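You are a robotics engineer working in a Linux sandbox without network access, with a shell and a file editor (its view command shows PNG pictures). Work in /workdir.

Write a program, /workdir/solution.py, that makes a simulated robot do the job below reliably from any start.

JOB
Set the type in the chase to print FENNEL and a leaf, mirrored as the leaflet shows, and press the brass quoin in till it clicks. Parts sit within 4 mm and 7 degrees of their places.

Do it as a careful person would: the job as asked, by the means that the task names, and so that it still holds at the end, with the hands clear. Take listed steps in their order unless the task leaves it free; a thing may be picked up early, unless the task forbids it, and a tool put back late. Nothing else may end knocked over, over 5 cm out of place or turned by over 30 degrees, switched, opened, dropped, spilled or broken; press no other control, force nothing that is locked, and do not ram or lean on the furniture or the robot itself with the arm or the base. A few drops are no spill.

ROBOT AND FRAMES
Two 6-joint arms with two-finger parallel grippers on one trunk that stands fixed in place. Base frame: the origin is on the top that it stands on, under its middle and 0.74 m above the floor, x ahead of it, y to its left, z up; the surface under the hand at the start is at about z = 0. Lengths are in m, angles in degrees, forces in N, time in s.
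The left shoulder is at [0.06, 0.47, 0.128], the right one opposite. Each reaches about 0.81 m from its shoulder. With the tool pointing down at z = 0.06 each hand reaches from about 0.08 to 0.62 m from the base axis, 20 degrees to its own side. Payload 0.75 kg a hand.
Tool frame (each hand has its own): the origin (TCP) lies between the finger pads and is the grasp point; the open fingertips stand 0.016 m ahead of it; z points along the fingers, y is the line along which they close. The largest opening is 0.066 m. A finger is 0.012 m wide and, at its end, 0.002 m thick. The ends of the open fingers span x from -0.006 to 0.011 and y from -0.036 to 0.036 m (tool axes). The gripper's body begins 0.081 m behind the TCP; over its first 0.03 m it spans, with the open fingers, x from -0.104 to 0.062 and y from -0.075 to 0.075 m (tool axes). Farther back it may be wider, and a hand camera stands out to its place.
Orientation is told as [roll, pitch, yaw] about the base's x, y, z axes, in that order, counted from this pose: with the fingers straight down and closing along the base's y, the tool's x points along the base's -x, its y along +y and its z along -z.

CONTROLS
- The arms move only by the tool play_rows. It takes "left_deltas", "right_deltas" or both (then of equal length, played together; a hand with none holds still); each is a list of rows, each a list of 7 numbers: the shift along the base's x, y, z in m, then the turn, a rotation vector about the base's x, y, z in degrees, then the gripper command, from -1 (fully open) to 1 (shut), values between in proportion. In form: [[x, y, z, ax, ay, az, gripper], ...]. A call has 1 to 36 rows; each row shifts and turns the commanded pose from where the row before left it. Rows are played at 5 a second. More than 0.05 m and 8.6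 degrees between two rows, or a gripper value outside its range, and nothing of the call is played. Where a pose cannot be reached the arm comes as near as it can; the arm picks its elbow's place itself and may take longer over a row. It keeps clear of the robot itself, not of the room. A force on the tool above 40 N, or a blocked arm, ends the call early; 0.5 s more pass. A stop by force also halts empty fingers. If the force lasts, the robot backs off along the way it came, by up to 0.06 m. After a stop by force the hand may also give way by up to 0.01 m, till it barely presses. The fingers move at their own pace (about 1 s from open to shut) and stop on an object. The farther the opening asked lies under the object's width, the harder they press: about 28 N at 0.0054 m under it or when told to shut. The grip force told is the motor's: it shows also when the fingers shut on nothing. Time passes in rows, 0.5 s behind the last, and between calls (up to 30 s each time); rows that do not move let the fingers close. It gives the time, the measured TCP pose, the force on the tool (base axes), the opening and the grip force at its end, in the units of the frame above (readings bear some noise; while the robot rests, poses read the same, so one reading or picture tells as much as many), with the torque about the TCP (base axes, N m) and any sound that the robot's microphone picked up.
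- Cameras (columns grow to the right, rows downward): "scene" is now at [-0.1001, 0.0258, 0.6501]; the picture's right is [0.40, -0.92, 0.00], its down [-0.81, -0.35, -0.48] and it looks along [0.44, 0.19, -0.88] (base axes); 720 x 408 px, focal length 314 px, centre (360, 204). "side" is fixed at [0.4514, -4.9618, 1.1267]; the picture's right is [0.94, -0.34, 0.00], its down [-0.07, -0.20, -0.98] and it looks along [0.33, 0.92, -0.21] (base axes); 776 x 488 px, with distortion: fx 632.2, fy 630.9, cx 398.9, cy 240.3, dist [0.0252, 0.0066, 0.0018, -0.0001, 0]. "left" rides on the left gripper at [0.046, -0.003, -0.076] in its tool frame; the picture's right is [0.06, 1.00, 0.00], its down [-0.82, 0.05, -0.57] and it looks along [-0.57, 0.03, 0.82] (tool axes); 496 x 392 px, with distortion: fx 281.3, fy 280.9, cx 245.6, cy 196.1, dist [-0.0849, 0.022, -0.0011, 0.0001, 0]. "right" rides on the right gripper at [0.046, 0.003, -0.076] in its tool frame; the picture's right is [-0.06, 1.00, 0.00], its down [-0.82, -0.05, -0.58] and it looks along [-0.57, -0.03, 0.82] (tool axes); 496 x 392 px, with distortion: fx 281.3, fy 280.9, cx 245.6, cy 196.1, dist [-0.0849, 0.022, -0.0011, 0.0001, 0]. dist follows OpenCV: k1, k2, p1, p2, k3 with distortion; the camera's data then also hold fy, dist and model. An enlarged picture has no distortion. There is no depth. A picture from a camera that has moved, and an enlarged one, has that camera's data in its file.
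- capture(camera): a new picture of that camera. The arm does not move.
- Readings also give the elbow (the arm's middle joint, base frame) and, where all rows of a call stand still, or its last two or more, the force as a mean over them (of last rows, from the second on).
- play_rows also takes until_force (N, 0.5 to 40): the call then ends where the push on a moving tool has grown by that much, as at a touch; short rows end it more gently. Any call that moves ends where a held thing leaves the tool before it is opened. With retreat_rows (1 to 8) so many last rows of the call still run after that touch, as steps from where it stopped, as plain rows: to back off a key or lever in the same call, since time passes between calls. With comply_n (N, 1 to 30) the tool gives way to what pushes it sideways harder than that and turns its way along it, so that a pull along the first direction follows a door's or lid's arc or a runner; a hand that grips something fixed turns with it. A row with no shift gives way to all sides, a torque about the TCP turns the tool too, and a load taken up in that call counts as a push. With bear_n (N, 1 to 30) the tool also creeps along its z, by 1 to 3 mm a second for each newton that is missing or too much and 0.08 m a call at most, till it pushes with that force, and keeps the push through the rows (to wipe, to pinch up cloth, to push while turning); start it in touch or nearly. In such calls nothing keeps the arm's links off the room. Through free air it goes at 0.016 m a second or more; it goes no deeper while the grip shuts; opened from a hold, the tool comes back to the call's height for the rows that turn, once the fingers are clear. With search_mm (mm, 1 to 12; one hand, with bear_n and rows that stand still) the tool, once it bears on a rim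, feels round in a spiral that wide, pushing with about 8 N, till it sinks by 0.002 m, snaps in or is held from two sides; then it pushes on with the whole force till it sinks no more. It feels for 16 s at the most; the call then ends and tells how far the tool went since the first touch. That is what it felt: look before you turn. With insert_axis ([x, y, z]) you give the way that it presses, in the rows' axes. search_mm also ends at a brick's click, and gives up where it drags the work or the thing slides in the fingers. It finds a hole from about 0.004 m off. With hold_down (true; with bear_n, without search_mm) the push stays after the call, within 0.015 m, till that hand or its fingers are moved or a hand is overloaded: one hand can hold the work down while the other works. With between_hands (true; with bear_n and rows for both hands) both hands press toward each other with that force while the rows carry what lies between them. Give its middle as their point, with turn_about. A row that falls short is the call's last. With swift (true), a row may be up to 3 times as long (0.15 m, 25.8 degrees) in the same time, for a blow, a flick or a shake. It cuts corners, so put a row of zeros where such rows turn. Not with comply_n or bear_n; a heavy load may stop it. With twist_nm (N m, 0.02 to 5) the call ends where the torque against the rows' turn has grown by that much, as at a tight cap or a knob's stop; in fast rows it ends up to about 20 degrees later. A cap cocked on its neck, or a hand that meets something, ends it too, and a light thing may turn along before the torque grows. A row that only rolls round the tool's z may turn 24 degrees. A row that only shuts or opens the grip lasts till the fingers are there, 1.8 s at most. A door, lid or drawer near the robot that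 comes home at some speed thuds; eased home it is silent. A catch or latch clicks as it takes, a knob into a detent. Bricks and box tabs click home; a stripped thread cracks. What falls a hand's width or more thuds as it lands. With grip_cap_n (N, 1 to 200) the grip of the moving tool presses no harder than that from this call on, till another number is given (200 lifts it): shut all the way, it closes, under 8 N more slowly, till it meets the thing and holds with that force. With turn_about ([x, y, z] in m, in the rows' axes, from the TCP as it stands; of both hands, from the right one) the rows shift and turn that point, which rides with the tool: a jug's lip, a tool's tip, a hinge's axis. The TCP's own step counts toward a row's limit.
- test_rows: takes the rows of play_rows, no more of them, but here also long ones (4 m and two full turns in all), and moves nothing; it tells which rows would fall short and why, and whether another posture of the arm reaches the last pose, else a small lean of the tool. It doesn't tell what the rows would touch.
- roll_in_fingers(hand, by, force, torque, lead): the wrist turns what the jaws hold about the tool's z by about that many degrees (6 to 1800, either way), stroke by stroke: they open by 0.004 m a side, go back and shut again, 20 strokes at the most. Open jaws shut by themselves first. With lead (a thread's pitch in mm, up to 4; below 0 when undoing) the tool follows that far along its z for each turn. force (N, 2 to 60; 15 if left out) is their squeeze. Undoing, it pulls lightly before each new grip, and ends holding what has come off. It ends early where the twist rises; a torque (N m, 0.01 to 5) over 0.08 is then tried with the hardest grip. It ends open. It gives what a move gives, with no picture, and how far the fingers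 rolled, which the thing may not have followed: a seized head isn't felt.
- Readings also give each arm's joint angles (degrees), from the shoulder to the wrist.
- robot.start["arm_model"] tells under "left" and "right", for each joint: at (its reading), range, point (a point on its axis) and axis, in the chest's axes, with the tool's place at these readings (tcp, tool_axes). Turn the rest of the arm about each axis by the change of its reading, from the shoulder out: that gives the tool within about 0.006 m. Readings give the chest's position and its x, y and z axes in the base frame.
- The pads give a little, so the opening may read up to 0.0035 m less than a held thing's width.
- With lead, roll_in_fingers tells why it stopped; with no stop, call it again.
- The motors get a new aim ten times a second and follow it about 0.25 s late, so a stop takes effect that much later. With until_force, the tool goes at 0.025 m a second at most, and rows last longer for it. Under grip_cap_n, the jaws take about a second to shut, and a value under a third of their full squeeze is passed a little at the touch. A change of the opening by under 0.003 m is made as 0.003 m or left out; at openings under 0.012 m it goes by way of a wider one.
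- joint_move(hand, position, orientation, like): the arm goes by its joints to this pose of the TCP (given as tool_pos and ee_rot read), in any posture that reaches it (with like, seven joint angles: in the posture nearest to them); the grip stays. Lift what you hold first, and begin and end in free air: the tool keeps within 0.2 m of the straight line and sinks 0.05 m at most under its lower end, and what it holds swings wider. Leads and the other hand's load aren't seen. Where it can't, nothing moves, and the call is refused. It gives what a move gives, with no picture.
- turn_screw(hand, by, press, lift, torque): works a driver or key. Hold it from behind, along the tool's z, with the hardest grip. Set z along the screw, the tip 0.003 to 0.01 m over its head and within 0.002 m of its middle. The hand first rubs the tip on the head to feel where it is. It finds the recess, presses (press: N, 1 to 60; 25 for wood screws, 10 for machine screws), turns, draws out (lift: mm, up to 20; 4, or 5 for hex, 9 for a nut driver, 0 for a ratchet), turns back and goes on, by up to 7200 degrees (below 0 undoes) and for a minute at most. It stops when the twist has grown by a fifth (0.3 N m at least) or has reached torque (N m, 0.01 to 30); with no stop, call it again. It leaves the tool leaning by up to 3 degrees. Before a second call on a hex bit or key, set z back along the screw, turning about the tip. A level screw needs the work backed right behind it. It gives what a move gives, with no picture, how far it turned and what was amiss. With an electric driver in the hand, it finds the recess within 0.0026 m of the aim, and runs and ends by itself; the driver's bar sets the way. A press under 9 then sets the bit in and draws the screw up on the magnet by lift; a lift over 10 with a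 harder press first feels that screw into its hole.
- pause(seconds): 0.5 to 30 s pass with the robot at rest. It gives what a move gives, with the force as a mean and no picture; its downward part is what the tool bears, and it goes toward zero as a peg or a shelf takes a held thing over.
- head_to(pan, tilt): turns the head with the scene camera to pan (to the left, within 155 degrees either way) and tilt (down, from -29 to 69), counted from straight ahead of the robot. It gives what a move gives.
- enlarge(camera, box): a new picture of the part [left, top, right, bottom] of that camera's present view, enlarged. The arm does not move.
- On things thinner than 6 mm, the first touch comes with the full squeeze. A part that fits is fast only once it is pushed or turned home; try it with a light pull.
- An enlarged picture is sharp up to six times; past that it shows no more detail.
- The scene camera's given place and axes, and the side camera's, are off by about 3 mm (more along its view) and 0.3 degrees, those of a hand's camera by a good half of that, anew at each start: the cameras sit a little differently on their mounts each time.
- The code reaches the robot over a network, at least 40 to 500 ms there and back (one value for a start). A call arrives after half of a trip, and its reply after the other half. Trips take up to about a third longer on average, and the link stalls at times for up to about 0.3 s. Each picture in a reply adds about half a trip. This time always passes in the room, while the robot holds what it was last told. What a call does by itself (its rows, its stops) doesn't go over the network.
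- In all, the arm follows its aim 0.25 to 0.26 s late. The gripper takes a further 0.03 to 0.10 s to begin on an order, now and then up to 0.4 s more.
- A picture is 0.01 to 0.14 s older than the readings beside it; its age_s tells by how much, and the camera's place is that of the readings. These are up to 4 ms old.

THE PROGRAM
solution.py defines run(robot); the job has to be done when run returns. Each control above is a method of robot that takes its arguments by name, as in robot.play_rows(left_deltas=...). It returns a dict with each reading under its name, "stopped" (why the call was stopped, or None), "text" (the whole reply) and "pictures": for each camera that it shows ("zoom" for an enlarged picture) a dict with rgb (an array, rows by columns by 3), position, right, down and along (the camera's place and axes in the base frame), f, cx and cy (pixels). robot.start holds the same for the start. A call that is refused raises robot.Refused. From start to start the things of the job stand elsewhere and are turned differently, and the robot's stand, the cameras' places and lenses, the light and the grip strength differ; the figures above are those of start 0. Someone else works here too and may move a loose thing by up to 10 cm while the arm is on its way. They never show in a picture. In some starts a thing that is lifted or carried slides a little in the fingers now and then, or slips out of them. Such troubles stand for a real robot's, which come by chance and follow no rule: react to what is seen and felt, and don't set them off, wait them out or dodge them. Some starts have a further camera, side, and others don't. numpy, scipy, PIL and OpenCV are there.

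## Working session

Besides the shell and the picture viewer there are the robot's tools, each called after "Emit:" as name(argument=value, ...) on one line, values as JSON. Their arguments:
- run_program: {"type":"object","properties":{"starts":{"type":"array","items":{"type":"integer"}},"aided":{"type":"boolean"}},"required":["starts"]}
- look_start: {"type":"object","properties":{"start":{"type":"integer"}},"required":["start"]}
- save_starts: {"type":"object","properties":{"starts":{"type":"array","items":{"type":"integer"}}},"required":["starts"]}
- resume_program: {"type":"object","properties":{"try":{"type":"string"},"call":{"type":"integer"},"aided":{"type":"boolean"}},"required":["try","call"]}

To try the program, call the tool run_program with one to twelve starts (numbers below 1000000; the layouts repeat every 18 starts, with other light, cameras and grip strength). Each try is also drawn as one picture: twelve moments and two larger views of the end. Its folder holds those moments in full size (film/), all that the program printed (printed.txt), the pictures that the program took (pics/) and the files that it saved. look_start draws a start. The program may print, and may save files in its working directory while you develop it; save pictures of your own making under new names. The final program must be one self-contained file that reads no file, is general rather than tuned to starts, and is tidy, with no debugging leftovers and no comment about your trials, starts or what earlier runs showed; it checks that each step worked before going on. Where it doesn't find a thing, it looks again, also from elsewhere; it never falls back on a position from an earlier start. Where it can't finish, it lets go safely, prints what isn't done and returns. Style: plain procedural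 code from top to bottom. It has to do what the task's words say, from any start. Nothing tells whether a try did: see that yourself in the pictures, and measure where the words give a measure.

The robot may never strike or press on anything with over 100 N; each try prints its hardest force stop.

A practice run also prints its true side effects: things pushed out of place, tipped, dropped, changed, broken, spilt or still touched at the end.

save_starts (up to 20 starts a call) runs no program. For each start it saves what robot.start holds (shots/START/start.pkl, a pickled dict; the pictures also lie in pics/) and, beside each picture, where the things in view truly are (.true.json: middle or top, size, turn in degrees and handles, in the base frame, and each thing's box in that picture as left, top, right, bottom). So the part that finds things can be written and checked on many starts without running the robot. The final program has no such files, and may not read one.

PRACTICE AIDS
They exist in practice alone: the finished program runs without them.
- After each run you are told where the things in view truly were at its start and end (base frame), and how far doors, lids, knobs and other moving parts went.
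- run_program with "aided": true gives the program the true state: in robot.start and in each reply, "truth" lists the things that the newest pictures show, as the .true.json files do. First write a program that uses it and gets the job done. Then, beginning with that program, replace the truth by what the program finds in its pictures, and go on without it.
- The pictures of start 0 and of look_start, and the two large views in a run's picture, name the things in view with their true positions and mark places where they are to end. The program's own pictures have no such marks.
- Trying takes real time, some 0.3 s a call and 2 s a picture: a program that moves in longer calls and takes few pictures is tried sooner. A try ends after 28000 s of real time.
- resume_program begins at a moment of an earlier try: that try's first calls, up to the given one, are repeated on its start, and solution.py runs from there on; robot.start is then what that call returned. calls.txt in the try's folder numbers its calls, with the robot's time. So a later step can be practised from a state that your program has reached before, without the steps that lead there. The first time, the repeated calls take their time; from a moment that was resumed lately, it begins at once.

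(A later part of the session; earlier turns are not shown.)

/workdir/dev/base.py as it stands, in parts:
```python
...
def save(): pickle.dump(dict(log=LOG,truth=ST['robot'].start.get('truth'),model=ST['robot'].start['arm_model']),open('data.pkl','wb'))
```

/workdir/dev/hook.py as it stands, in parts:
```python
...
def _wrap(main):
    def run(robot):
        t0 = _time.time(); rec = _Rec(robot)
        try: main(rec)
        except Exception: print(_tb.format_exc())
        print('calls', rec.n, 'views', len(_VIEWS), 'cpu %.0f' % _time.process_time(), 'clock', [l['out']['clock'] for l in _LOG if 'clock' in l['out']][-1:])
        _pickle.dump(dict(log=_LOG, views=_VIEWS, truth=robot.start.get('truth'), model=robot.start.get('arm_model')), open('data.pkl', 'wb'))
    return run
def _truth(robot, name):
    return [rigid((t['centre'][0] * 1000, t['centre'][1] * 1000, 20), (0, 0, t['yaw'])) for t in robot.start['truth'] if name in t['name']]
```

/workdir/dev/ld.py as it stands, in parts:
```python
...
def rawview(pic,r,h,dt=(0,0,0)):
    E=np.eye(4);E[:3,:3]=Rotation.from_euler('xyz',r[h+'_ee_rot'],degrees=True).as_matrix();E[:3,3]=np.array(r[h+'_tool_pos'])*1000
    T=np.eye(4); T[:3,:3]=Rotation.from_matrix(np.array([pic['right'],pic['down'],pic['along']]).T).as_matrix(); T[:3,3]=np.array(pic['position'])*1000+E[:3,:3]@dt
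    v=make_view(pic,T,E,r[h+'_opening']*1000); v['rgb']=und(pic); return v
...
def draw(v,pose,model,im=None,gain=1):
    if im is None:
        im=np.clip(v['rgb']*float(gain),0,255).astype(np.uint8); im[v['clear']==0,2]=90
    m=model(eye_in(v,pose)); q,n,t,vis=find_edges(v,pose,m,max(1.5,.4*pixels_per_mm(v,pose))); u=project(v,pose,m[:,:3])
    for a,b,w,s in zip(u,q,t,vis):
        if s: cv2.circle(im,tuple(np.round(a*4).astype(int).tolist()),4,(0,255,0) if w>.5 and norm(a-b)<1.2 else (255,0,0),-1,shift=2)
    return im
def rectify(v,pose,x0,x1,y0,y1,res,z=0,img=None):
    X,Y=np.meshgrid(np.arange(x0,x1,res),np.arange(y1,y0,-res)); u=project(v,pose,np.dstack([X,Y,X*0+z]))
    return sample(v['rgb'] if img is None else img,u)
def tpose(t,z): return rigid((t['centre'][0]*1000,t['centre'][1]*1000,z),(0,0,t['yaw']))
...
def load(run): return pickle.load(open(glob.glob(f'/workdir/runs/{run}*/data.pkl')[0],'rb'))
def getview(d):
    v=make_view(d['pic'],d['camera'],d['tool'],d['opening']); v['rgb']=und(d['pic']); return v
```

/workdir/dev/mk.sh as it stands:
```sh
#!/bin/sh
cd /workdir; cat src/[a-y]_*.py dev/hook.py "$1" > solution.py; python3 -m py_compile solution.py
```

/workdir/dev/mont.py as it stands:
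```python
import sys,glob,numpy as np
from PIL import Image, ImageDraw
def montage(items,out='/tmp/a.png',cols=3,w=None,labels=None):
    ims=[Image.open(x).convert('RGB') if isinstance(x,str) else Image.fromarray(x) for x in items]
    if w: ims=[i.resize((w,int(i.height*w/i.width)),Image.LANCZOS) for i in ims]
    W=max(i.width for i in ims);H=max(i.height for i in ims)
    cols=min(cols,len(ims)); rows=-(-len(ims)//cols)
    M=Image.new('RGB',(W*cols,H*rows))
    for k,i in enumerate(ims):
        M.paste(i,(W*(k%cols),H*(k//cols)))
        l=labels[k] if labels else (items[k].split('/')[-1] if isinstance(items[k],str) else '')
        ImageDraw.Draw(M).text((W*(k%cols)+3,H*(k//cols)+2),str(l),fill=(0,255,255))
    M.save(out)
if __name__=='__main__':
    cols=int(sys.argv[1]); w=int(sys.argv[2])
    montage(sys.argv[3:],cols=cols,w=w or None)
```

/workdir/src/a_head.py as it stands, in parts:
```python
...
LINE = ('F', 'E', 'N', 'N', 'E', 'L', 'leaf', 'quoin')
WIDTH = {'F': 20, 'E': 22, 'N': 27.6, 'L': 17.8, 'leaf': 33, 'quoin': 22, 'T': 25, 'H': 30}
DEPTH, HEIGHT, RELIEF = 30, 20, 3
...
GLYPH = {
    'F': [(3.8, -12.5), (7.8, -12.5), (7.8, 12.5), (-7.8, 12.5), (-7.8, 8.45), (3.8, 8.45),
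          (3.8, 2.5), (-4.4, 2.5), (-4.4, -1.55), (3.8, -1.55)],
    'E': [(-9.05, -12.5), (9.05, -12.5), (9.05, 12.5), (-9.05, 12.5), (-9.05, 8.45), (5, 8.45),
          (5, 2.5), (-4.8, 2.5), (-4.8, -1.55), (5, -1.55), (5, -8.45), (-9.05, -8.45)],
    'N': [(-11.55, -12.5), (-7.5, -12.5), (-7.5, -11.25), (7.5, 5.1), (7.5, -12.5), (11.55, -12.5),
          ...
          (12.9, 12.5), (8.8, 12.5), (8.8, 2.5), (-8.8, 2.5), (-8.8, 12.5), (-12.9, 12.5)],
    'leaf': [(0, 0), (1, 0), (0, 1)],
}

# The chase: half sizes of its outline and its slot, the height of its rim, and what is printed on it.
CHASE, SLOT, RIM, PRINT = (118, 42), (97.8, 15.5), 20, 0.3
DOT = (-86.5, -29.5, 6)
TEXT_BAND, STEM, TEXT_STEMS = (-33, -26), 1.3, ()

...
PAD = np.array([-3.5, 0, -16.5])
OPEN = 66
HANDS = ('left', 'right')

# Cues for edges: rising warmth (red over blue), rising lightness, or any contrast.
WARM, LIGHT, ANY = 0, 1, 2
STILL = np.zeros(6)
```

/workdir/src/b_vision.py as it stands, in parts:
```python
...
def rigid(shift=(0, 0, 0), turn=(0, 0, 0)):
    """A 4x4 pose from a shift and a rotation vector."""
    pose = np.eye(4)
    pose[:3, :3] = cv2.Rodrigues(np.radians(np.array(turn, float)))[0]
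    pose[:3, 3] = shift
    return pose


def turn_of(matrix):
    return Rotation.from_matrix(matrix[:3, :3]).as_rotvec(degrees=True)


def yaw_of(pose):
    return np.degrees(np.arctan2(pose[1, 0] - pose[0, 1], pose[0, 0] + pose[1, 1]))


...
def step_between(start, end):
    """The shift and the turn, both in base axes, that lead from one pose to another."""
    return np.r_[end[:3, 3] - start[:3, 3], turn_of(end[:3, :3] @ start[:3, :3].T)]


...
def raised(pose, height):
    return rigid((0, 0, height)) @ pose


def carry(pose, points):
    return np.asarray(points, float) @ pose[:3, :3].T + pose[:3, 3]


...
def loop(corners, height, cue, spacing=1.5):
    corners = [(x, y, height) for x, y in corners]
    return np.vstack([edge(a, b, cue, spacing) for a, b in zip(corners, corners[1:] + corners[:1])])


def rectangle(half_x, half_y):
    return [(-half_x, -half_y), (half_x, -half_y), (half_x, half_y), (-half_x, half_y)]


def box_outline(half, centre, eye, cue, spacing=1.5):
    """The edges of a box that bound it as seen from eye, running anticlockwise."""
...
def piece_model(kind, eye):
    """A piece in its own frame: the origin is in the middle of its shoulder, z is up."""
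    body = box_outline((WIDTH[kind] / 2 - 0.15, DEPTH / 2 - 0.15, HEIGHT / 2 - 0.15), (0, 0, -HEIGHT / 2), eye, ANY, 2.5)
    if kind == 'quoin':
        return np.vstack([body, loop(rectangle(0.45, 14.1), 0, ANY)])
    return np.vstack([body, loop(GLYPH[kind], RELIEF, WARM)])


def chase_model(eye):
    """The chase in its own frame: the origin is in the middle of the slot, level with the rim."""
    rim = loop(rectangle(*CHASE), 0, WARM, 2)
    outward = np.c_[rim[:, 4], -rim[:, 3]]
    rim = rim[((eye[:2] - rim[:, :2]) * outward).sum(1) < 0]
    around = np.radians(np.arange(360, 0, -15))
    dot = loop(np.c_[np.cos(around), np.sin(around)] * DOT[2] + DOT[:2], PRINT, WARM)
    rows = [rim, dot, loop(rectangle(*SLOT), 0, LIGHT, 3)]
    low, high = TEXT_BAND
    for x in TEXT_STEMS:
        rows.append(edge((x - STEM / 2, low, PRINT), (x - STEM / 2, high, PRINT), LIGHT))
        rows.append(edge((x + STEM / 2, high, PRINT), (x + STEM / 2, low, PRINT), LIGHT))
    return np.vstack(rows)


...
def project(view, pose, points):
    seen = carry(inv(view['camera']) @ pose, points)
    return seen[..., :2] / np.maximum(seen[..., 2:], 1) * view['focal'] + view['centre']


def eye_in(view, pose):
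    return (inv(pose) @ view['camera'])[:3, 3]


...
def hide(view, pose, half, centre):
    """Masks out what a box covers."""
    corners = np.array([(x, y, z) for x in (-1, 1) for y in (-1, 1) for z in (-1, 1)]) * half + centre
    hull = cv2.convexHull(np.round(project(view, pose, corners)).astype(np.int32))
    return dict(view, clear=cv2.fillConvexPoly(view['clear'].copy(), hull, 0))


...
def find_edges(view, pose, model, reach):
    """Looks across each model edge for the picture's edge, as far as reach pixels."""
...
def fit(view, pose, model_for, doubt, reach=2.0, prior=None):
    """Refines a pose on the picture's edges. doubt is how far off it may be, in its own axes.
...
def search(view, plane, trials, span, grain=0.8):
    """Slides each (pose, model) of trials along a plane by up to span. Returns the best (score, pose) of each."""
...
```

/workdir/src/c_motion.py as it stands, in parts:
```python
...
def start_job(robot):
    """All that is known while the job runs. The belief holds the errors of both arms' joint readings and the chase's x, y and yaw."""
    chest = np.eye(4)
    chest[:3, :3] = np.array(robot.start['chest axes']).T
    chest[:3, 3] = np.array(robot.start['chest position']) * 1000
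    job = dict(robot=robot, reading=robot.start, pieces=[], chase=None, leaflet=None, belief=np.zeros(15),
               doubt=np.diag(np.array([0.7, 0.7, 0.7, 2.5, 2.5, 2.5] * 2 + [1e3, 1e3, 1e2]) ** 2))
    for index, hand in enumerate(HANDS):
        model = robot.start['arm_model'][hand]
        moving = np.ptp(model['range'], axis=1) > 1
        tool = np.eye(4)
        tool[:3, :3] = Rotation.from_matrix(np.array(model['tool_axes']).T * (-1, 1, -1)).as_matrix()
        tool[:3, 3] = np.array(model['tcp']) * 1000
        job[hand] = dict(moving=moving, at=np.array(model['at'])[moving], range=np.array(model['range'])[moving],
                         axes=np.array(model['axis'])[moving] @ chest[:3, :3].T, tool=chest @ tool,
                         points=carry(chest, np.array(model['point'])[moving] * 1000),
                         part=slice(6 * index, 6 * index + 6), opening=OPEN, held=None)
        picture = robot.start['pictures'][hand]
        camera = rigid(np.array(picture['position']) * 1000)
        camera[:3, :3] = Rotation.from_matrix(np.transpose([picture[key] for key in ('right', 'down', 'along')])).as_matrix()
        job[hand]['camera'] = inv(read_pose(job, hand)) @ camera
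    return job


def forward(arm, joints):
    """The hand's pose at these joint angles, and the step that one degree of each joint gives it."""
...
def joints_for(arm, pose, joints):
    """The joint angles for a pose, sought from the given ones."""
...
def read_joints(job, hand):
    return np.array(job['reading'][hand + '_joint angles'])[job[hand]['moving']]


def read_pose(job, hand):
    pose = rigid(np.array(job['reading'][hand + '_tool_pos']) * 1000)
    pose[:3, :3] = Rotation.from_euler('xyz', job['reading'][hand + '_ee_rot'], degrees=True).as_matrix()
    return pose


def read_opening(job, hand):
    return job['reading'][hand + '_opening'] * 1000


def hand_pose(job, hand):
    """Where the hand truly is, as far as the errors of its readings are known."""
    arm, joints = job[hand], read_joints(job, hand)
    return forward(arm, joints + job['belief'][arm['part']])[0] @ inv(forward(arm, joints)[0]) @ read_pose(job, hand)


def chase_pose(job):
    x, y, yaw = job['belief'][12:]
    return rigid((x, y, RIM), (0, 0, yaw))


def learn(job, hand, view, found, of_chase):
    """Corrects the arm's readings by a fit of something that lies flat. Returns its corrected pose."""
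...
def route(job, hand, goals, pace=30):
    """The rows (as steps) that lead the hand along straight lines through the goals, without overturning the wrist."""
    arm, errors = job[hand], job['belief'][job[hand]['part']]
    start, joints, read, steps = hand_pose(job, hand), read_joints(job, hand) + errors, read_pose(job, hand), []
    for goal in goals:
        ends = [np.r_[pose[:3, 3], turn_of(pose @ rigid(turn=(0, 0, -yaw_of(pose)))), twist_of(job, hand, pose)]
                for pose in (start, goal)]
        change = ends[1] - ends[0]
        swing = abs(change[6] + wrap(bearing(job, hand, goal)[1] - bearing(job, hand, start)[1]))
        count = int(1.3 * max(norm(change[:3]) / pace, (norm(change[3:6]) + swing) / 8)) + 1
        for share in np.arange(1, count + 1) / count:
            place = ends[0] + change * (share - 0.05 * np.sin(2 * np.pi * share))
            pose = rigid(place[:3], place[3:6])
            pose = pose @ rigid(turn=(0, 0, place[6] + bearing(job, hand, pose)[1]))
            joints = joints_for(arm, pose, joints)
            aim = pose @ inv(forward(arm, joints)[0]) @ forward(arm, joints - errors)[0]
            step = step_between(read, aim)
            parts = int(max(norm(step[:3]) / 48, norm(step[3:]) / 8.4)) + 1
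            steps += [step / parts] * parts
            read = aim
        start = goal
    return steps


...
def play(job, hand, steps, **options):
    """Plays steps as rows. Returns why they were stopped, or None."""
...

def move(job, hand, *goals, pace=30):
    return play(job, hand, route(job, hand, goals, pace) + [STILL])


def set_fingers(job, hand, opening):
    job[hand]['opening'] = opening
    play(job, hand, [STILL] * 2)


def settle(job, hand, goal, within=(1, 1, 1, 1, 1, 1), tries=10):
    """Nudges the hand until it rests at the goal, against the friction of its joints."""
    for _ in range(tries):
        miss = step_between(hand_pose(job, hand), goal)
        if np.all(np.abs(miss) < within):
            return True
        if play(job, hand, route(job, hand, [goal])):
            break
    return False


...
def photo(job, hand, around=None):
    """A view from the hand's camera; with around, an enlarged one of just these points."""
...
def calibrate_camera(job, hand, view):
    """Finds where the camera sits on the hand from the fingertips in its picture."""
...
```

```bash
cd /workdir; cat > /tmp/t4.py <<'E'
exec(open('/workdir/dev/ld.py').read())
from scipy.optimize import least_squares
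D=load('011_start0'); vs=[getview(v) for v in D['views'][4:15]]
P=D['views'][4]['fits'][-1]['pose']; P=vs[1]['camera']@inv(vs[0]['camera'])@P; vs=vs[1:]
m=loop(rectangle(118,42),-0.6,ANY,1)
for rng in(8,4,3):
    obs=[(v,*find_edges(v,P,m,rng)) for v in vs]
    res=lambda x:np.concatenate([(((project(v,P@rigid(x[:3],x[3:]),m[:,:3])-q)*n).sum(1))[t>.7] for v,q,n,t,_ in obs])
    r=least_squares(res,np.zeros(6),loss='cauchy',f_scale=.5); P=P@rigid(r.x[:3],r.x[3:]); print(r.x,np.median(abs(r.fun)),len(r.fun),eye_in(vs[0],P))
res=.1
acc=[(rectify(v,P,-122,122,-46,46,res,0.1).astype(float),cv2.erode(rectify(v,P,-122,122,-46,46,res,0.1,v['clear']),np.ones((15,15)))[...,None]) for v in vs]
A=np.zeros_like(acc[0][0])
for a,m_ in acc: A=np.where(m_>0,a,A)
A=A.astype(np.uint8); np.save('/tmp/A.npy',A)
montage([A],cols=1,w=2000)
G=np.log(A.mean(2)+12); X=-122+np.arange(A.shape[1])*res; Y=46-np.arange(A.shape[0])*res
sel=lambda a,lo,hi:(a>lo)&(a<hi)
pr=G[:,sel(X,-50,80)].mean(1); g=np.gradient(pr); print('y',[(round(Y[i],1),round(g[i],3)) for i in range(1,len(g)-1) if abs(g[i])>.012 and abs(g[i])>=abs(g[i-1]) and abs(g[i])>abs(g[i+1])])
pr=G[sel(Y,5,12)].mean(0); g=np.gradient(pr); print('x',[(round(X[i],1),round(g[i],3)) for i in range(1,len(g)-1) if abs(g[i])>.02 and abs(g[i])>=abs(g[i-1]) and abs(g[i])>abs(g[i+1])])
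lo=np.percentile(A.mean(2)[sel(Y,-31.6,-26.2)],10,axis=0); b=np.diff((lo>160).astype(int)); st=np.where(b==1)[0];en=np.where(b==-1)[0]
print([(round(float((s+e)/20-121.95),2),round(float(e-s)/10,1)) for s,e in zip(st,en)])
c=np.log(A[...,0]+12.)-np.log(A[...,2]+12.)
for (x,y,r) in((-86,-29,9),(-86,0,6)):
    k=(c>.3)&sel(X,x-r,x+r)[None]&sel(Y,y-r,y+r)[:,None]; j,i=np.nonzero(k); print(X[i].mean(),Y[j].mean(),np.sqrt(k.sum()/np.pi)*res)
E
python3 /tmp/t4.py
```

```text
[ 0.2  -0.28  0.81  0.11  0.62 -0.19] 0.26780346910704106 630 [  3.01   5.17 210.66]
[ 0.   -0.   -0.01  0.    0.   -0.  ] 0.2704584427415244 629 [  3.     5.18 210.67]
[-0.  0.  0. -0. -0.  0.] 0.278049658008233 629 [  3.     5.17 210.67]
y [(np.float64(42.0), np.float64(0.152)), (np.float64(41.5), np.float64(0.062)), (np.float64(28.7), np.float64(0.057)), (np.float64(16.2), np.float64(0.106)), (np.float64(15.9), np.float64(-0.128)), (np.float64(15.6), np.float64(-0.124)), (np.float64(15.3), np.float64(0.015)), (np.float64(15.1), np.float64(-0.034)), (np.float64(14.7), np.float64(0.169)), (np.float64(14.3), np.float64(-0.146)), (np.float64(2.6), np.float64(-0.064)), (np.float64(2.3), np.float64(-0.063)), (np.float64(2.1), np.float64(-0.064)), (np.float64(1.8), np.float64(-0.094)), (np.float64(1.5), np.float64(-0.095)), (np.float64(1.1), np.float64(-0.096)), (np.float64(0.5), np.float64(-0.049)), (np.float64(0.1), np.float64(-0.03)), (np.float64(-0.9), np.float64(0.033)), (np.float64(-1.4), np.float64(0.032)), (np.float64(-1.9), np.float64(0.061)), (np.float64(-2.8), np.float64(0.06)), (np.float64(-3.4), np.float64(0.062)), (np.float64(-3.9), np.float64(0.062)), (np.float64(-4.9), np.float64(0.029)), (np.float64(-10.3), np.float64(-0.111)), (np.float64(-14.0), np.float64(0.047)), (np.float64(-14.6), np.float64(0.171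)), (np.float64(-15.2), np.float64(0.054)), (np.float64(-15.5), np.float64(-0.116)), (np.float64(-15.7), np.float64(0.168)), (np.float64(-16.2), np.float64(0.109)), (np.float64(-25.5), np.float64(0.168)), (np.float64(-26.8), np.float64(-0.097)), (np.float64(-28.3), np.float64(0.025)), (np.float64(-28.7), np.float64(0.034)), (np.float64(-29.6), np.float64(-0.028)), (np.float64(-30.0), np.float64(-0.028)), (np.float64(-31.1), np.float64(0.039)), (np.float64(-32.4), np.float64(-0.115)), (np.float64(-41.3), np.float64(0.05)), (np.float64(-41.6), np.float64(-0.125)), (np.float64(-41.9), np.float64(0.24)), (np.float64(-45.1), np.float64(-0.012))]
x [(np.float64(-117.6), np.float64(-0.209)), (np.float64(-117.3), np.float64(0.075)), (np.float64(-98.6), np.float64(0.029)), (np.float64(-97.9), np.float64(-0.121)), (np.float64(-97.7), np.float64(-0.119)), (np.float64(-93.3), np.float64(0.141)), (np.float64(-92.6), np.float64(-0.061)), (np.float64(20.1), np.float64(-0.034)), (np.float64(92.9), np.float64(0.035)), (np.float64(93.3), np.float64(-0.114)), (np.float64(93.7), np.float64(-0.141)), (np.float64(97.2), np.float64(0.024)), (np.float64(97.6), np.float64(0.145)), (np.float64(98.0), np.float64(0.13)), (np.float64(117.6), np.float64(0.229))]
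[(-42.15, 1.6), (-33.65, 1.6), (-26.6, 1.5), (-20.35, 1.6), (-16.4, 0.5), (-13.1, 0.9), (-8.3, 0.9), (-5.45, 1.4), (0.35, 1.4), (5.65, 1.6), (9.65, 0.4), (12.95, 1.6), (15.8, 0.9), (23.4, 1.5), (27.9, 1.5), (32.35, 1.4), (41.4, 1.5), (45.65, 0.8), (50.35, 0.8), (56.1, 1.5), (62.4, 1.5), (68.95, 1.4), (76.8, 1.5)]
-86.52159031068983 -29.10210637177462 6.022310888004796
-84.19815409309791 0.29863563402888954 2.8164307844681833
```

View /tmp/a.png

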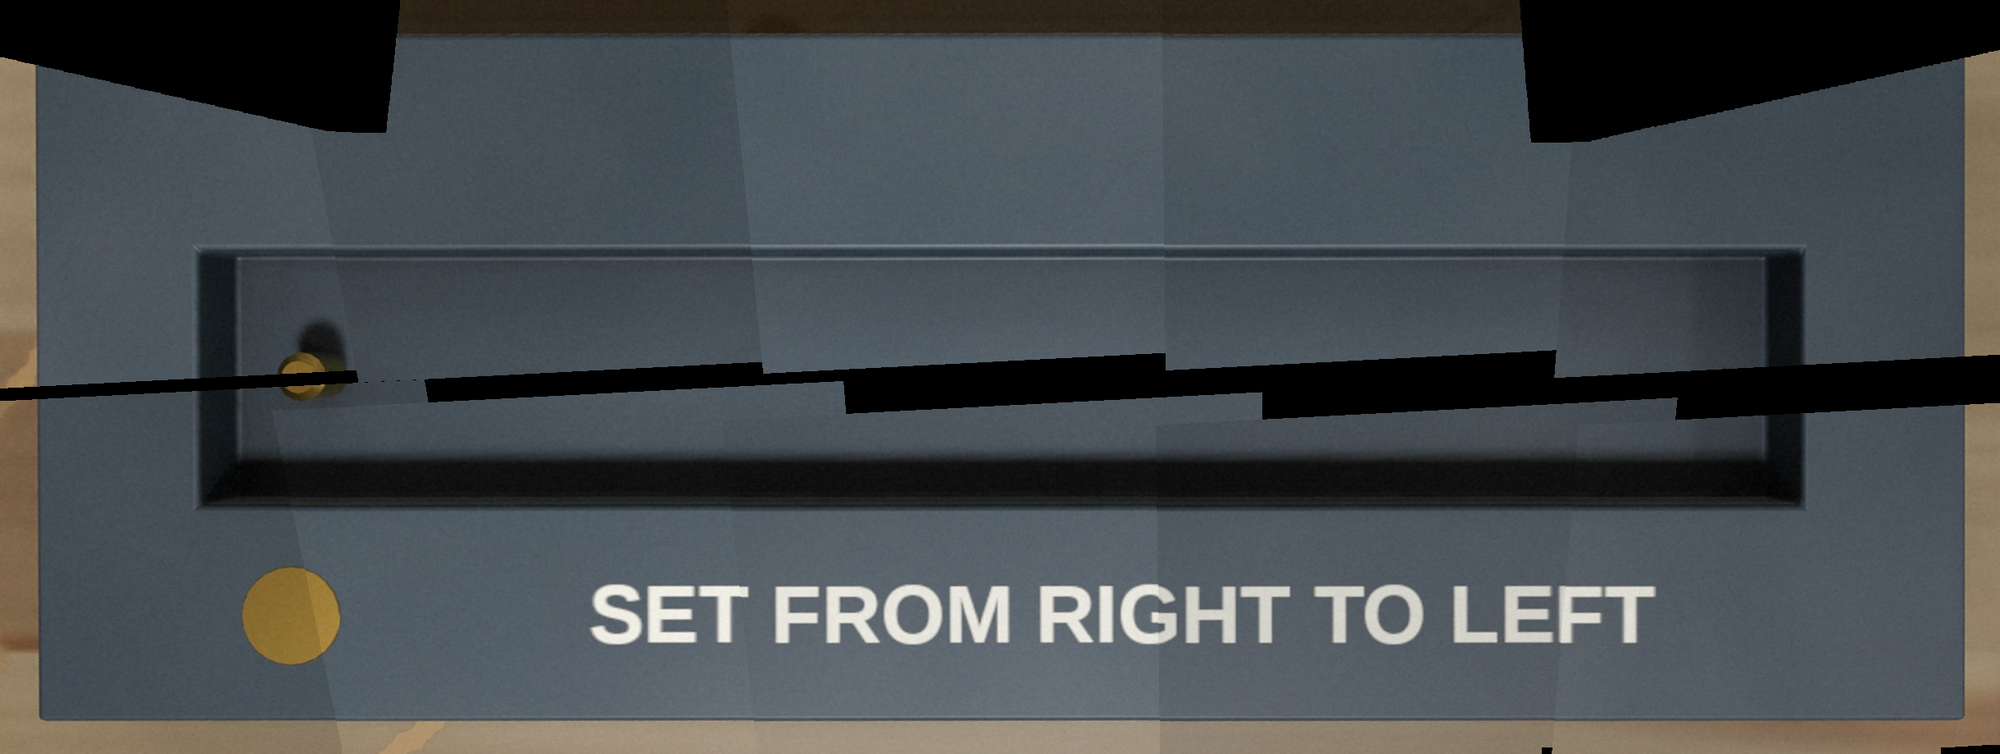

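```bash
cd /workdir; python3 - <<'E'
s=open('src/a_head.py').read()
s=s.replace("""CHASE, SLOT, RIM, PRINT = (118, 42), (97.8, 15.5), 20, 0.3
DOT = (-86.5, -29.5, 6)
TEXT_BAND, STEM, TEXT_STEMS = (-33, -26), 1.3, ()""","""CHASE, SLOT, RIM, PRINT = (117.9, 42), (97.7, 15.6), 20, 0.1
DOT = (-86.5, -29, 6)
TEXT_BAND, STEM = (-32.4, -25.5), 1.5
TEXT_STEMS = (-42.15, -33.65, -26.6, -20.35, -5.45, 0.35, 5.65, 12.95, 23.4, 27.9, 32.35, 41.4, 56.1, 62.4, 68.95, 76.8)""")
open('src/a_head.py','w').write(s)
s=open('src/b_vision.py').read()
s=s.replace("rim = loop(rectangle(*CHASE), 0, WARM, 2)","rim = loop(rectangle(*CHASE), -0.5, WARM, 2)")
open('src/b_vision.py','w').write(s)
E
cat > /tmp/t5.py <<'E'
exec(open('/workdir/dev/ld.py').read())
from scipy.optimize import least_squares
L=pickle.load(open('dev/leaf.pkl','rb'))
src=np.array([(-15.9,15.1),(17.1,14.8),(16.2,-15.4),(-17,-14.9)]);dst=np.array([(-16.5,15),(16.5,15),(16.5,-15),(-16.5,-15)])
A=np.linalg.lstsq(np.c_[src,np.ones(4)],dst,rcond=None)[0]; L=np.c_[L,np.ones(90)]@A
V=cv2.approxPolyDP(L.astype(np.float32),.16,True)[:,0]; GLYPH['leaf']=[tuple(v) for v in V]; print(len(V))
out=[]
for k,name,runs in (('leaf','leaf',['009']),('N','letter n',['009','005']),('L','letter l',['005']),('E','letter e',['005']),('F','letter f',['005']),('T','letter t',['005']),('H','letter h',['005']),('quoin','brass',['005'])):
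    vs=[];Ps=[]
    for run in runs:
        DD=load(run); W=[rawview(d['pic'],d['read'],d['hand']) for d in DD['log'] if d['tag'].startswith(name) and d['tag'].endswith('z')]
        cen=np.mean([v['camera'][:3,3] for v in W],0)
        t=min((t for t in DD['truth'] if t['name'].startswith(name)),key=lambda t:norm(np.array(t['centre'])*1000-cen)); P=tpose(t,20)
        for v in W:
            tr=[P@rigid(turn=(0,0,a)) for a in range(-8,9,4)]; s,p=max(search(v,P,[(p,piece_model(k,eye_in(v,p))) for p in tr],22),key=lambda a:a[0])
            f=fit(v,p,lambda e:piece_model(k,e),(9,9,9,5,5,5),2); f=fit(v,f['pose'],lambda e:piece_model(k,e),(9,9,9,5,5,5),1)
            print(k,round(s,2),round(f['score'],2),f['pose'][2,3].round(1),turn_of(inv(P)@f['pose']),np.sqrt(np.diag(f['spread'])))
            if f['score']>.6: vs.append(v);Ps.append(f['pose'])
    G0=np.array(GLYPH[k],float) if k!='quoin' else None; W0=WIDTH[k]
    N=2*len(G0) if k=='leaf' else 4
    def model(g,eye,cnt=None):
        h=(W0/2+g[0]-.15,14.85,9.85); b=box_outline(h,(0,0,-10),eye,ANY,2.5)
        if k=='quoin': return np.vstack([b,loop(rectangle(.45+g[1],14.1),0,ANY)])
        G=G0+g[1:].reshape(-1,2) if k=='leaf' else G0*(1+g[3]*.01)+g[1:3]
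        rows=[]
        for i,(a,c) in enumerate(zip(G,np.roll(G,-1,0))):
            n=max(2,int(norm(G0[i]-G0[(i+1)%len(G0)])/.8)); t=(np.arange(n)[:,None]+1)/(n+1)
            rows.append(np.c_[a+t*(c-a),np.full(n,3+g[4]*(k!='leaf')),np.tile([*(c-a)/norm(c-a),0,WARM],(n,1))])
        return np.vstack([b]+rows)
    g=np.zeros(N+1)
    for it in range(3):
        eyes=[eye_in(v,P) for v,P in zip(vs,Ps)]
        obs=[find_edges(v,P,model(g,e),3) for v,P,e in zip(vs,Ps,eyes)]
        def res(x):
            return np.r_[np.concatenate([((project(v,P@rigid(x[N+1+6*i:N+4+6*i],x[N+4+6*i:N+7+6*i]),model(x[:N+1],eyes[i])[:,:3])-o[0])*o[1]).sum(1)*o[2] for i,(v,P,o) in enumerate(zip(vs,Ps,obs))]),x[:N+1]*np.r_[1,[2 if k=='leaf' else .3]*N],x[N+1:]*.02]
        try: r=least_squares(res,np.r_[g,np.zeros(6*len(vs))],loss='cauchy',f_scale=.6,max_nfev=8)
        except ValueError as e: print('shape'); break
        g=r.x[:N+1]; Ps=[P@rigid(r.x[N+1+6*i:N+4+6*i],r.x[N+4+6*i:N+7+6*i]) for i,P in enumerate(Ps)]
    print('==',k,g[:5],np.median(abs(r.fun)))
    if k=='leaf': print([tuple(np.round(x,1).tolist()) for x in G0+g[1:].reshape(-1,2)])
    for v,P in list(zip(vs,Ps))[:2]: out.append(cv2.getRectSubPix(draw(v,P,lambda e:model(g,e)),(250,250),tuple(project(v,P,(0,0,-5)).tolist())))
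montage(out,cols=8)
E
python3 /tmp/t5.py
```

```text
32
leaf 0.84 0.88 18.8 [-1.1   2.42 -4.84] [0.12 0.05 0.27 0.55 0.28 0.32]
leaf 0.81 0.91 18.4 [-1.58  2.69 -4.83] [0.08 0.1  0.24 0.29 0.27 0.24]
leaf 0.85 0.83 18.5 [-1.7   3.42 -4.65] [0.05 0.13 0.26 0.31 0.56 0.35]
leaf 0.83 0.84 18.4 [-2.3   2.54 -4.8 ] [0.1  0.09 0.28 0.31 0.3  0.26]
leaf 0.84 0.78 18.3 [-1.97  2.44 -4.96] [0.11 0.06 0.3  0.65 0.3  0.33]
leaf 0.83 0.89 18.4 [-1.64  1.95 -4.98] [0.09 0.12 0.28 0.35 0.31 0.25]
leaf 0.82 0.79 18.7 [-1.67  1.68 -4.97] [0.06 0.14 0.3  0.37 0.66 0.35]
== leaf [-0.03 -0.   -0.06  0.25 -0.17] 0.1820719957184071
[(10.8, 9.3), (8.5, 9.7), (6.4, 9.2), (3.7, 9.5), (1.2, 8.0), (-2.7, 7.9), (-4.7, 5.4), (-7.9, 4.9), (-8.6, 4.2), (-9.3, 1.5), (-11.5, 0.2), (-11.8, -0.8), (-11.7, -3.0), (-12.4, -5.5), (-11.2, -9.1), (-10.0, -10.0), (-7.4, -11.3), (-5.3, -10.8), (-3.0, -11.5), (-1.6, -11.3), (-0.7, -9.9), (0.4, -9.3), (2.0, -9.3), (3.4, -8.7), (4.5, -5.4), (6.7, -4.3), (7.4, -3.6), (8.0, -0.2), (9.9, 2.0), (10.3, 5.2), (11.1, 6.7), (11.1, 8.6)]
N 0.77 0.92 20.6 [-0.01  2.16 -4.39] [0.05 0.11 0.26 0.28 0.23 0.18]
N 0.84 0.83 19.7 [ 0.73  1.89 -4.52] [0.11 0.09 0.29 0.31 0.23 0.24]
N 0.85 0.91 19.1 [-0.2   2.31 -4.78] [0.11 0.07 0.26 0.28 0.22 0.2 ]
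N 0.83 0.94 19.2 [ 0.01  2.55 -4.69] [0.05 0.11 0.25 0.31 0.21 0.18]
N 0.8 0.94 19.3 [-0.05  2.11 -4.68] [0.04 0.11 0.25 0.32 0.22 0.2 ]
N 0.85 0.9 19.5 [-0.66  2.58 -4.42] [0.09 0.07 0.26 0.28 0.22 0.2 ]
N 0.84 0.86 19.0 [ 0.52  1.97 -4.84] [0.1  0.07 0.27 0.26 0.23 0.2 ]
N 0.85 0.9 21.7 [ 2.06 -0.01 -2.16] [0.07 0.11 0.26 0.36 0.21 0.22]
N 0.85 0.92 20.8 [ 2.73 -0.19 -2.24] [0.07 0.09 0.22 0.31 0.23 0.19]
N 0.85 0.93 20.7 [ 2.38 -0.19 -2.09] [0.07 0.1  0.22 0.31 0.22 0.2 ]
N 0.84 0.87 20.1 [ 2.29 -0.03 -2.17] [0.11 0.05 0.25 0.52 0.23 0.3 ]
shape
== N [-0.12 -0.01  0.01 -0.05 -0.05] 0.22643637796809513
L 0.78 0.87 21.9 [-2.02  2.93  3.84] [0.16 0.08 0.44 0.63 0.25 0.35]
L 0.75 0.8 20.2 [-2.47  2.53  4.37] [0.04 0.25 0.45 0.77 0.46 0.34]
L 0.79 0.86 20.4 [-0.83  2.52  4.93] [0.27 0.14 0.56 0.5  0.47 0.4 ]
L 0.75 0.89 19.8 [-3.67  3.49  3.89] [0.13 0.09 0.38 0.28 0.34 0.34]
== L [ 0.04 -0.03 -0.08 -0.64 -0.42] 0.23109736712089304
E 0.78 0.84 20.9 [-1.83 -2.63  4.41] [0.08 0.11 0.31 0.27 0.28 0.26]
E 0.79 0.91 20.3 [-1.84 -2.83  4.69] [0.15 0.05 0.27 0.39 0.38 0.34]
E 0.79 0.74 20.2 [-1.84 -3.7   4.64] [0.05 0.13 0.3  0.26 0.57 0.35]
E 0.81 0.9 20.4 [-2.47 -4.5   4.63] [0.07 0.06 0.26 0.24 0.22 0.25]
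shape
== E [0. 0. 0. 0. 0.] 0.23109736712089304
F 0.85 0.86 22.3 [-2.7   0.6  -1.61] [0.05 0.13 0.37 0.28 0.56 0.29]
F 0.87 0.85 20.6 [-1.93  0.56 -1.37] [0.21 0.06 0.42 0.59 0.4  0.4 ]
F 0.85 0.85 20.7 [-2.04  0.81 -1.45] [0.04 0.16 0.34 0.39 0.45 0.3 ]
F 0.85 0.92 20.4 [-2.47  0.33 -1.31] [0.11 0.1  0.32 0.32 0.25 0.27]
== F [0.07 0.07 0.14 0.7  0.05] 0.29336373418121386
T 0.79 0.87 22.6 [-2.42  0.16 -1.96] [0.1  0.07 0.32 0.25 0.29 0.26]
T 0.86 0.93 21.3 [-2.25  0.58 -2.01] [0.08 0.15 0.3  0.4  0.25 0.23]
T 0.85 0.94 21.2 [-2.37  0.52 -1.8 ] [0.11 0.12 0.28 0.36 0.27 0.25]
T 0.77 0.84 20.2 [-1.61  0.41 -2.14] [0.17 0.05 0.37 0.47 0.35 0.34]
== T [-0.01 -0.03  0.09  0.39 -0.31] 0.19556499951591416
H 0.8 0.84 20.9 [-1.53  1.27 -1.97] [0.07 0.07 0.24 0.27 0.21 0.2 ]
H 0.79 0.89 20.9 [-2.29  1.04 -2.09] [0.06 0.1  0.24 0.31 0.24 0.21]
H 0.8 0.93 20.6 [-2.57  0.46 -2.01] [0.08 0.08 0.22 0.29 0.21 0.21]
H 0.78 0.87 20.5 [-1.43  0.4  -2.44] [0.11 0.04 0.22 0.46 0.23 0.29]
shape
== H [0. 0. 0. 0. 0.] 0.19556499951591416
quoin 0.84 0.94 19.4 [-2.86 -0.38  4.01] [0.15 0.22 0.41 0.7  0.35 0.32]
quoin 0.88 0.53 17.2 [ 2.88 -2.86  5.68] [0.1  0.33 0.5  1.   0.42 0.34]
quoin 0.89 0.61 20.6 [-2.39 -2.4   4.79] [0.2  0.08 0.55 0.83 0.41 0.42]
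quoin 0.82 0.87 18.5 [-3.33 -0.25  4.49] [0.07 0.17 0.38 0.84 0.28 0.28]
== quoin [-0.06 -0.08  0.   -0.   -0.  ] 0.1336132654436766
```

View /tmp/a.png

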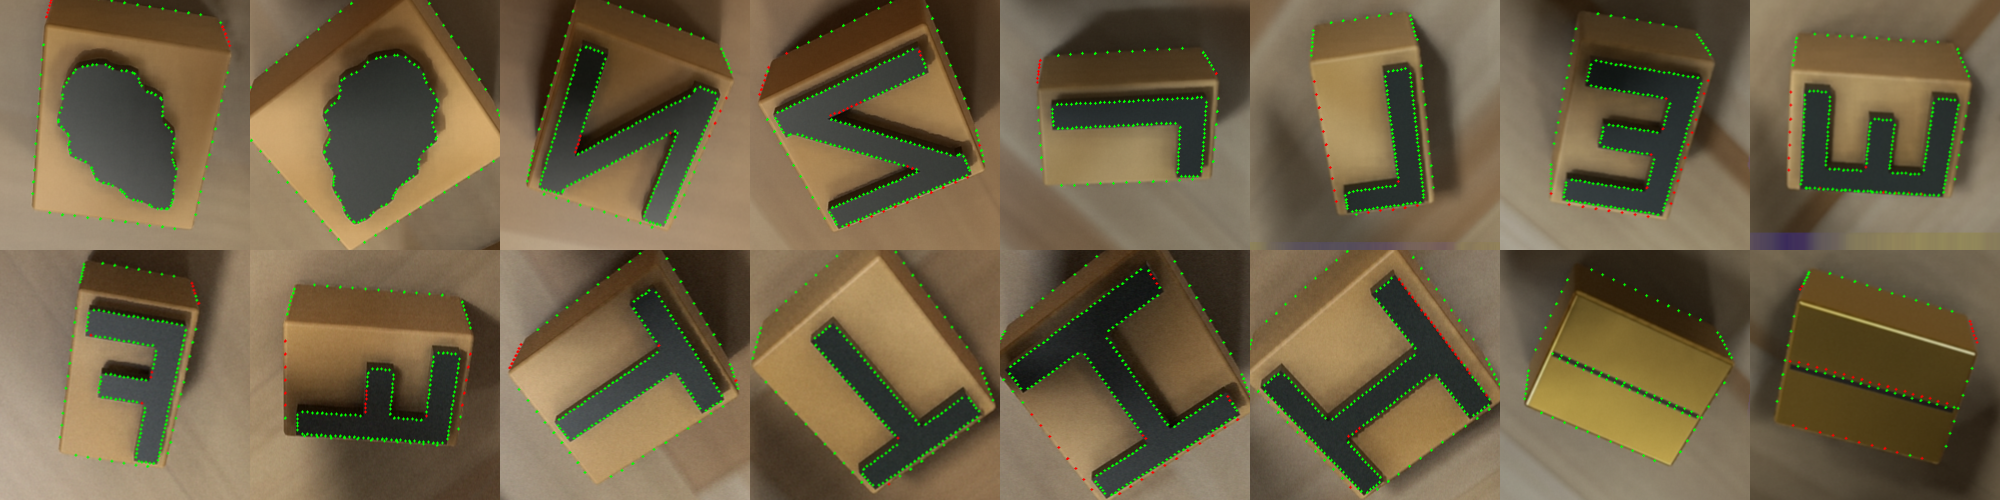

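```bash
cd /workdir; python3 - <<'E'
s=open('src/a_head.py').read()
s=s.replace("""    'leaf': [(0, 0), (1, 0), (0, 1)],
""","""    'leaf': [(10.8, 9.3), (8.5, 9.7), (6.4, 9.2), (3.7, 9.5), (1.2, 8), (-2.7, 7.9), (-4.7, 5.4), (-7.9, 4.9),
             (-8.6, 4.2), (-9.3, 1.5), (-11.5, 0.2), (-11.7, -3), (-12.4, -5.5), (-11.2, -9.1), (-10, -10),
             (-7.4, -11.3), (-5.3, -10.8), (-3, -11.5), (-1.6, -11.3), (-0.7, -9.9), (0.4, -9.3), (2, -9.3),
             (3.4, -8.7), (4.5, -5.4), (7.4, -3.7), (8, -0.2), (9.9, 2), (10.3, 5.2), (11.1, 6.7), (11.1, 8.6)],
""").replace("'N': 27.6, 'L': 17.8","'N': 27.5, 'L': 17.8")
s=s.replace("OPEN = 66\n","OPEN = 66\nBITE = 8\n")
s=s.replace("STILL = np.zeros(6)\n","STILL = np.zeros(6)\n# How far each joint trails its command when it moves, for its friction.\nLAG = np.array([0.2, 1.1, 0.27, 0.42, 0.35, 0.36])\nSEAT = 10.5\n")
open('src/a_head.py','w').write(s)
s=open('src/b_vision.py').read()
s=s.replace("np.vstack([body, loop(rectangle(0.45, 14.1), 0, ANY)])","np.vstack([body] + [loop(rectangle(0.4, 14.1), 0, cue, 2.5) for cue in (WARM, LIGHT)])")
open('src/b_vision.py','w').write(s)
s=open('src/c_motion.py').read()
s=s.replace("opening=OPEN, held=None)","opening=OPEN, held=None, lag=np.zeros(6))")
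s=s.replace('''    """The rows (as steps) that lead the hand along straight lines through the goals, without overturning the wrist."""
''','''    """The steps that lead the hand along straight lines through the goals, without overturning the wrist.

    Each joint is commanded ahead by its lag. Also returns the joints' command at the end.
    """
''')
s=s.replace("""    start, joints, read, steps = hand_pose(job, hand), read_joints(job, hand) + errors, read_pose(job, hand), []
""","""    start, lag, steps = hand_pose(job, hand), arm['lag'], []
    joints = joints_for(arm, start, read_joints(job, hand) + errors)
    command = forward(arm, joints - errors + lag)[0]
""")
s=s.replace("""            joints = joints_for(arm, pose, joints)
            aim = pose @ inv(forward(arm, joints)[0]) @ forward(arm, joints - errors)[0]
            step = step_between(read, aim)
""","""            before, joints = joints, joints_for(arm, pose, joints)
            lag = np.clip(lag + 8 * LAG * (joints - before), -LAG, LAG)
            aim = forward(arm, joints - errors + lag)[0]
            step = step_between(command, aim)
""").replace("            read = aim\n","            command = aim\n").replace("        start = goal\n    return steps\n","        start = goal\n    return steps, joints - errors + lag\n")
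s=s.replace("""def move(job, hand, *goals, pace=30):
    return play(job, hand, route(job, hand, goals, pace) + [STILL])
""","""def move(job, hand, *goals, pace=30):
    arm = job[hand]
    steps, command = route(job, hand, goals, pace)
    stopped = play(job, hand, steps + [STILL])
    arm['lag'] = np.clip(command - joints_for(arm, read_pose(job, hand), read_joints(job, hand)), -LAG, LAG)
    return stopped
""")
s=s.replace("if play(job, hand, route(job, hand, [goal])):","if move(job, hand, goal):")
open('src/c_motion.py','w').write(s)
E
cat > src/d_find.py <<'E'


def body_of(kind):
    """Half sizes and middle of the box round a piece."""
    top = 0 if kind == 'quoin' else RELIEF
    return np.array([WIDTH[kind] / 2, DEPTH / 2, (HEIGHT + top) / 2]), np.array([0, 0, (top - HEIGHT) / 2])


def corners_of(pose, half, centre=(0, 0, 0)):
    return carry(pose, np.array([(x, y, z) for x in (-1, 1) for y in (-1, 1) for z in (-1, 1)]) * half + centre)


def match_piece(view, kind, poses, span, doubt):
    """The best fit of a piece near one of the poses."""
    def model_for(eye):
        return piece_model(kind, eye)
    trials = [(pose, model_for(eye_in(view, pose))) for pose in poses]
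    guess = max(search(view, poses[0], trials, span), key=lambda result: result[0])[1]
    return fit(view, fit(view, guess, model_for, doubt)['pose'], model_for, doubt, 1, guess)


def match_chase(view, pose, span, turn, doubt):
    """The best fit of the chase near a pose, turned by up to turn about the point under the hand."""
    pivot = rigid((np.clip((inv(pose) @ view['tool'])[0, 3], -100, 100), 0, 0))
    poses = [pose @ pivot @ rigid(turn=(0, 0, angle)) @ inv(pivot) for angle in np.arange(-turn, turn + 0.1, 1.5)]
    model = chase_model(eye_in(view, pose))
    guess = max(search(view, pose, [(trial, model) for trial in poses], span, max(0.6, span / 20)), key=lambda result: result[0])[1]
    return fit(view, fit(view, guess, chase_model, doubt, max(1.5, span / 5))['pose'], chase_model, doubt, 1, guess)
E
cat > dev/e3.py <<'E'
def _chase(job,hand,span):
    v=photo(job,hand); P=chase_pose(job); r=match_chase(v,P,span,6,(20,20,10,5,5,5))
    print('chase',round(r['score'],2),step_between(P,r['pose']),end=' ')
    if r['score']>.7: q=learn(job,hand,v,r,True); print('->',step_between(chase_pose(job),q),job['belief'][[0,1,2,3,4,5,12,13,14]])
    return v
def vec(P): return np.r_[P[:3,3],turn_of(P)]
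def _settle(job,h,G,within):
    for k in range(6):
        m=step_between(hand_pose(job,h),G); print('     settle',m)
        if np.all(abs(m)<within): return
        move(job,h,G)
def _pick(job,h,kind,P):
    grip=rigid(-PAD-(0,0,BITE)); job[h]['opening']=44
    move(job,h,raised(P@grip,55))
    for span,up in((20,18),(6,0)):
        v=photo(job,h,corners_of(P,(20+span,20+span,10),(0,0,-8)))
        f=match_piece(v,kind,[P@rigid(turn=(0,0,a)) for a in(0,-5,5)],span,(9,9,5,3,3,5)); Q=learn(job,h,v,f,False)
        print(' piece',kind,round(f['score'],2),step_between(P,Q)); P=rigid(Q[:3,3],(0,0,yaw_of(Q)))
        move(job,h,raised(P@grip,up)); _settle(job,h,raised(P@grip,up),(1.5,1.5,1.5,1.2,1.2,1.2))
    H=inv(hand_pose(job,h))@P
    set_fingers(job,h,0); print(' grip',read_opening(job,h),job['reading'][h+'_gripper_force'],vec(inv(hand_pose(job,h))@P))
    move(job,h,raised(P@grip,55))
    Q=hand_pose(job,h)@inv(grip); v=photo(job,h,corners_of(Q,(25,25,12),(0,0,-8)))
    f=match_piece(v,kind,[Q],6,(3,2,3,2,4,2)); H=inv(v['tool'])@f['pose']; print(' in hand',round(f['score'],2),vec(grip@H),read_opening(job,h))
    return H
def _look(job,h,kind,H,done):
    T=hand_pose(job,h); C=chase_pose(job); x=(inv(C)@T)[0,3]
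    v=photo(job,h,np.r_[corners_of(T@H,(20,20,10),(0,0,-8)),corners_of(C,(1,46,0),(x-25,0,0))])
    f=match_piece(v,kind,[T@H],4,(2,2,2,2,3,2)); H=inv(T)@f['pose']
    w=hide(v,f['pose'],*body_of(kind))
    for k,P in done: w=hide(w,C@P,body_of(k)[0]+1,body_of(k)[1])
    c=match_chase(w,C,5,1.5,(3,3,2,.7,.7,1)); rel=inv(c['pose'])@f['pose']
    print('  look %.2f %.2f'%(f['score'],c['score']),'rel',vec(rel),'chase',step_between(C,c['pose']),'hand',vec(rigid(-PAD-(0,0,BITE))@H),job['reading'][h+'_wrist_force'])
    return H,c['pose'],rel
def _set(job,h,kind,H,edge_x,done):
    x=edge_x-WIDTH[kind]/2; gap=1.5 if kind=='quoin' else 3.5
    def at(x,y,z,roll): return rigid((x,y-15,z))@rigid(turn=(roll,0,0))@rigid((0,15,20))
    C=chase_pose(job)
    move(job,h,C@at(x-gap,2.5,30,5)@inv(H),C@at(x-gap,2.5,18,5)@inv(H))
    H,C,rel=_look(job,h,kind,H,done)
    G=C@at(x-gap,2.5,15,5)@inv(H); move(job,h,G); _settle(job,h,G,(1.2,1.2,3,1,1,.6))
    G=C@at(x-gap,2.5,3,5)@inv(H); move(job,h,G)
    H,C,rel=_look(job,h,kind,H,done); print('   want',vec(at(x-gap,2.5,3,5)))
    G=C@at(x-gap,2.5,3,5)@inv(H); _settle(job,h,G,(1.2,1.2,2,1,1,.6))
    for g in([at(x-gap,2.5,-6,5)],[at(x-gap,-4,-4,5)],[at(x-gap,-2,-12,0)],[at(x+(-3 if kind=='quoin' else 3),0,-10,0)]):
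        move(job,h,*[C@p@inv(H) for p in g],pace=3); _look(job,h,kind,H,done)
    set_fingers(job,h,42); P=hand_pose(job,h); move(job,h,raised(P,45))
    Q=C@rigid((x,0,SEAT)); v=photo(job,h,corners_of(Q,(35,45,10),(0,0,-8)))
    v2=v
    f=match_piece(v,kind,[Q],6,(4,4,4,3,3,3)); c=match_chase(hide(v,Q,*body_of(kind)),chase_pose(job),5,1.5,(3,3,2,.7,.7,1)); rel=inv(c['pose'])@f['pose']
    print(' set %.2f %.2f'%(f['score'],c['score']),vec(rel),'want',x)
    done.append((kind,rel)); return rel[0,3]-WIDTH[kind]/2
def main(robot):
    job=start_job(robot); h='left'
    C=_truth(robot,'chase')[0]; job['belief'][12:]=[*C[:2,3],yaw_of(C)]
    move(job,h,C@rigid((-100,0,130)))
    v=photo(job,h); print(calibrate_camera(job,h,v))
    _chase(job,h,30)
    for x,y,z,a in((0,-20,120,90),(-50,0,60,0)):
        move(job,h,chase_pose(job)@rigid((x,y,z),(0,0,a))); _chase(job,h,15)
    e=97.5; done=[]; C2=chase_pose(job)@inv(C)
    for kind,P in(('F',_truth(robot,'letter f')[0]),('N',_truth(robot,'letter n')[0]@rigid(turn=(0,0,180))),('N',_truth(robot,'letter n')[1]),('leaf',_truth(robot,'leaf orn')[0])):
        H=_pick(job,h,kind,P); e=_set(job,h,kind,H,e,done)
run=_wrap(main)
E
dev/mk.sh dev/e3.py
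cat > dev/show.py <<'E'
exec(open('/workdir/dev/ld.py').read())
def show(d,gain=None):
    v=getview(d); im=v['rgb'].copy()
    if gain is None: gain=max(1,110/im.mean())
    im=np.clip(im*float(gain),0,255).astype(np.uint8); fs=d['fits']
    fs=[f for i,f in enumerate(fs) if i==len(fs)-1 or norm(fs[i+1]['pose'][:3,3]-f['pose'][:3,3])>5 or abs(len(f['model'])-len(fs[i+1]['model']))>25]
    for i,f in enumerate(fs[-6:]):
        w=dict(v,clear=np.unpackbits(f['clear'])[:v['clear'].size].reshape(v['clear'].shape))
        draw(w,f['pose'],lambda e:f['model'],im); cv2.putText(im,'%.2f'%f['score'],(440,15+15*i),0,.45,(255,255,0))
    return im
if __name__=='__main__':
    D=load(sys.argv[1]); idx=[]
    for a in sys.argv[2].split(','):
        idx+=list(range(len(D['views'])))[slice(*[int(x) if x else None for x in a.split(':')])] if ':' in a else [int(a)]
    montage([show(D['views'][i]) for i in idx],cols=int(sys.argv[3]) if len(sys.argv)>3 else 4,labels=[f"{i} n{D['views'][i]['n']}" for i in idx],w=int(sys.argv[4]) if len(sys.argv)>4 else None)
E
```

```text
(no output)
```

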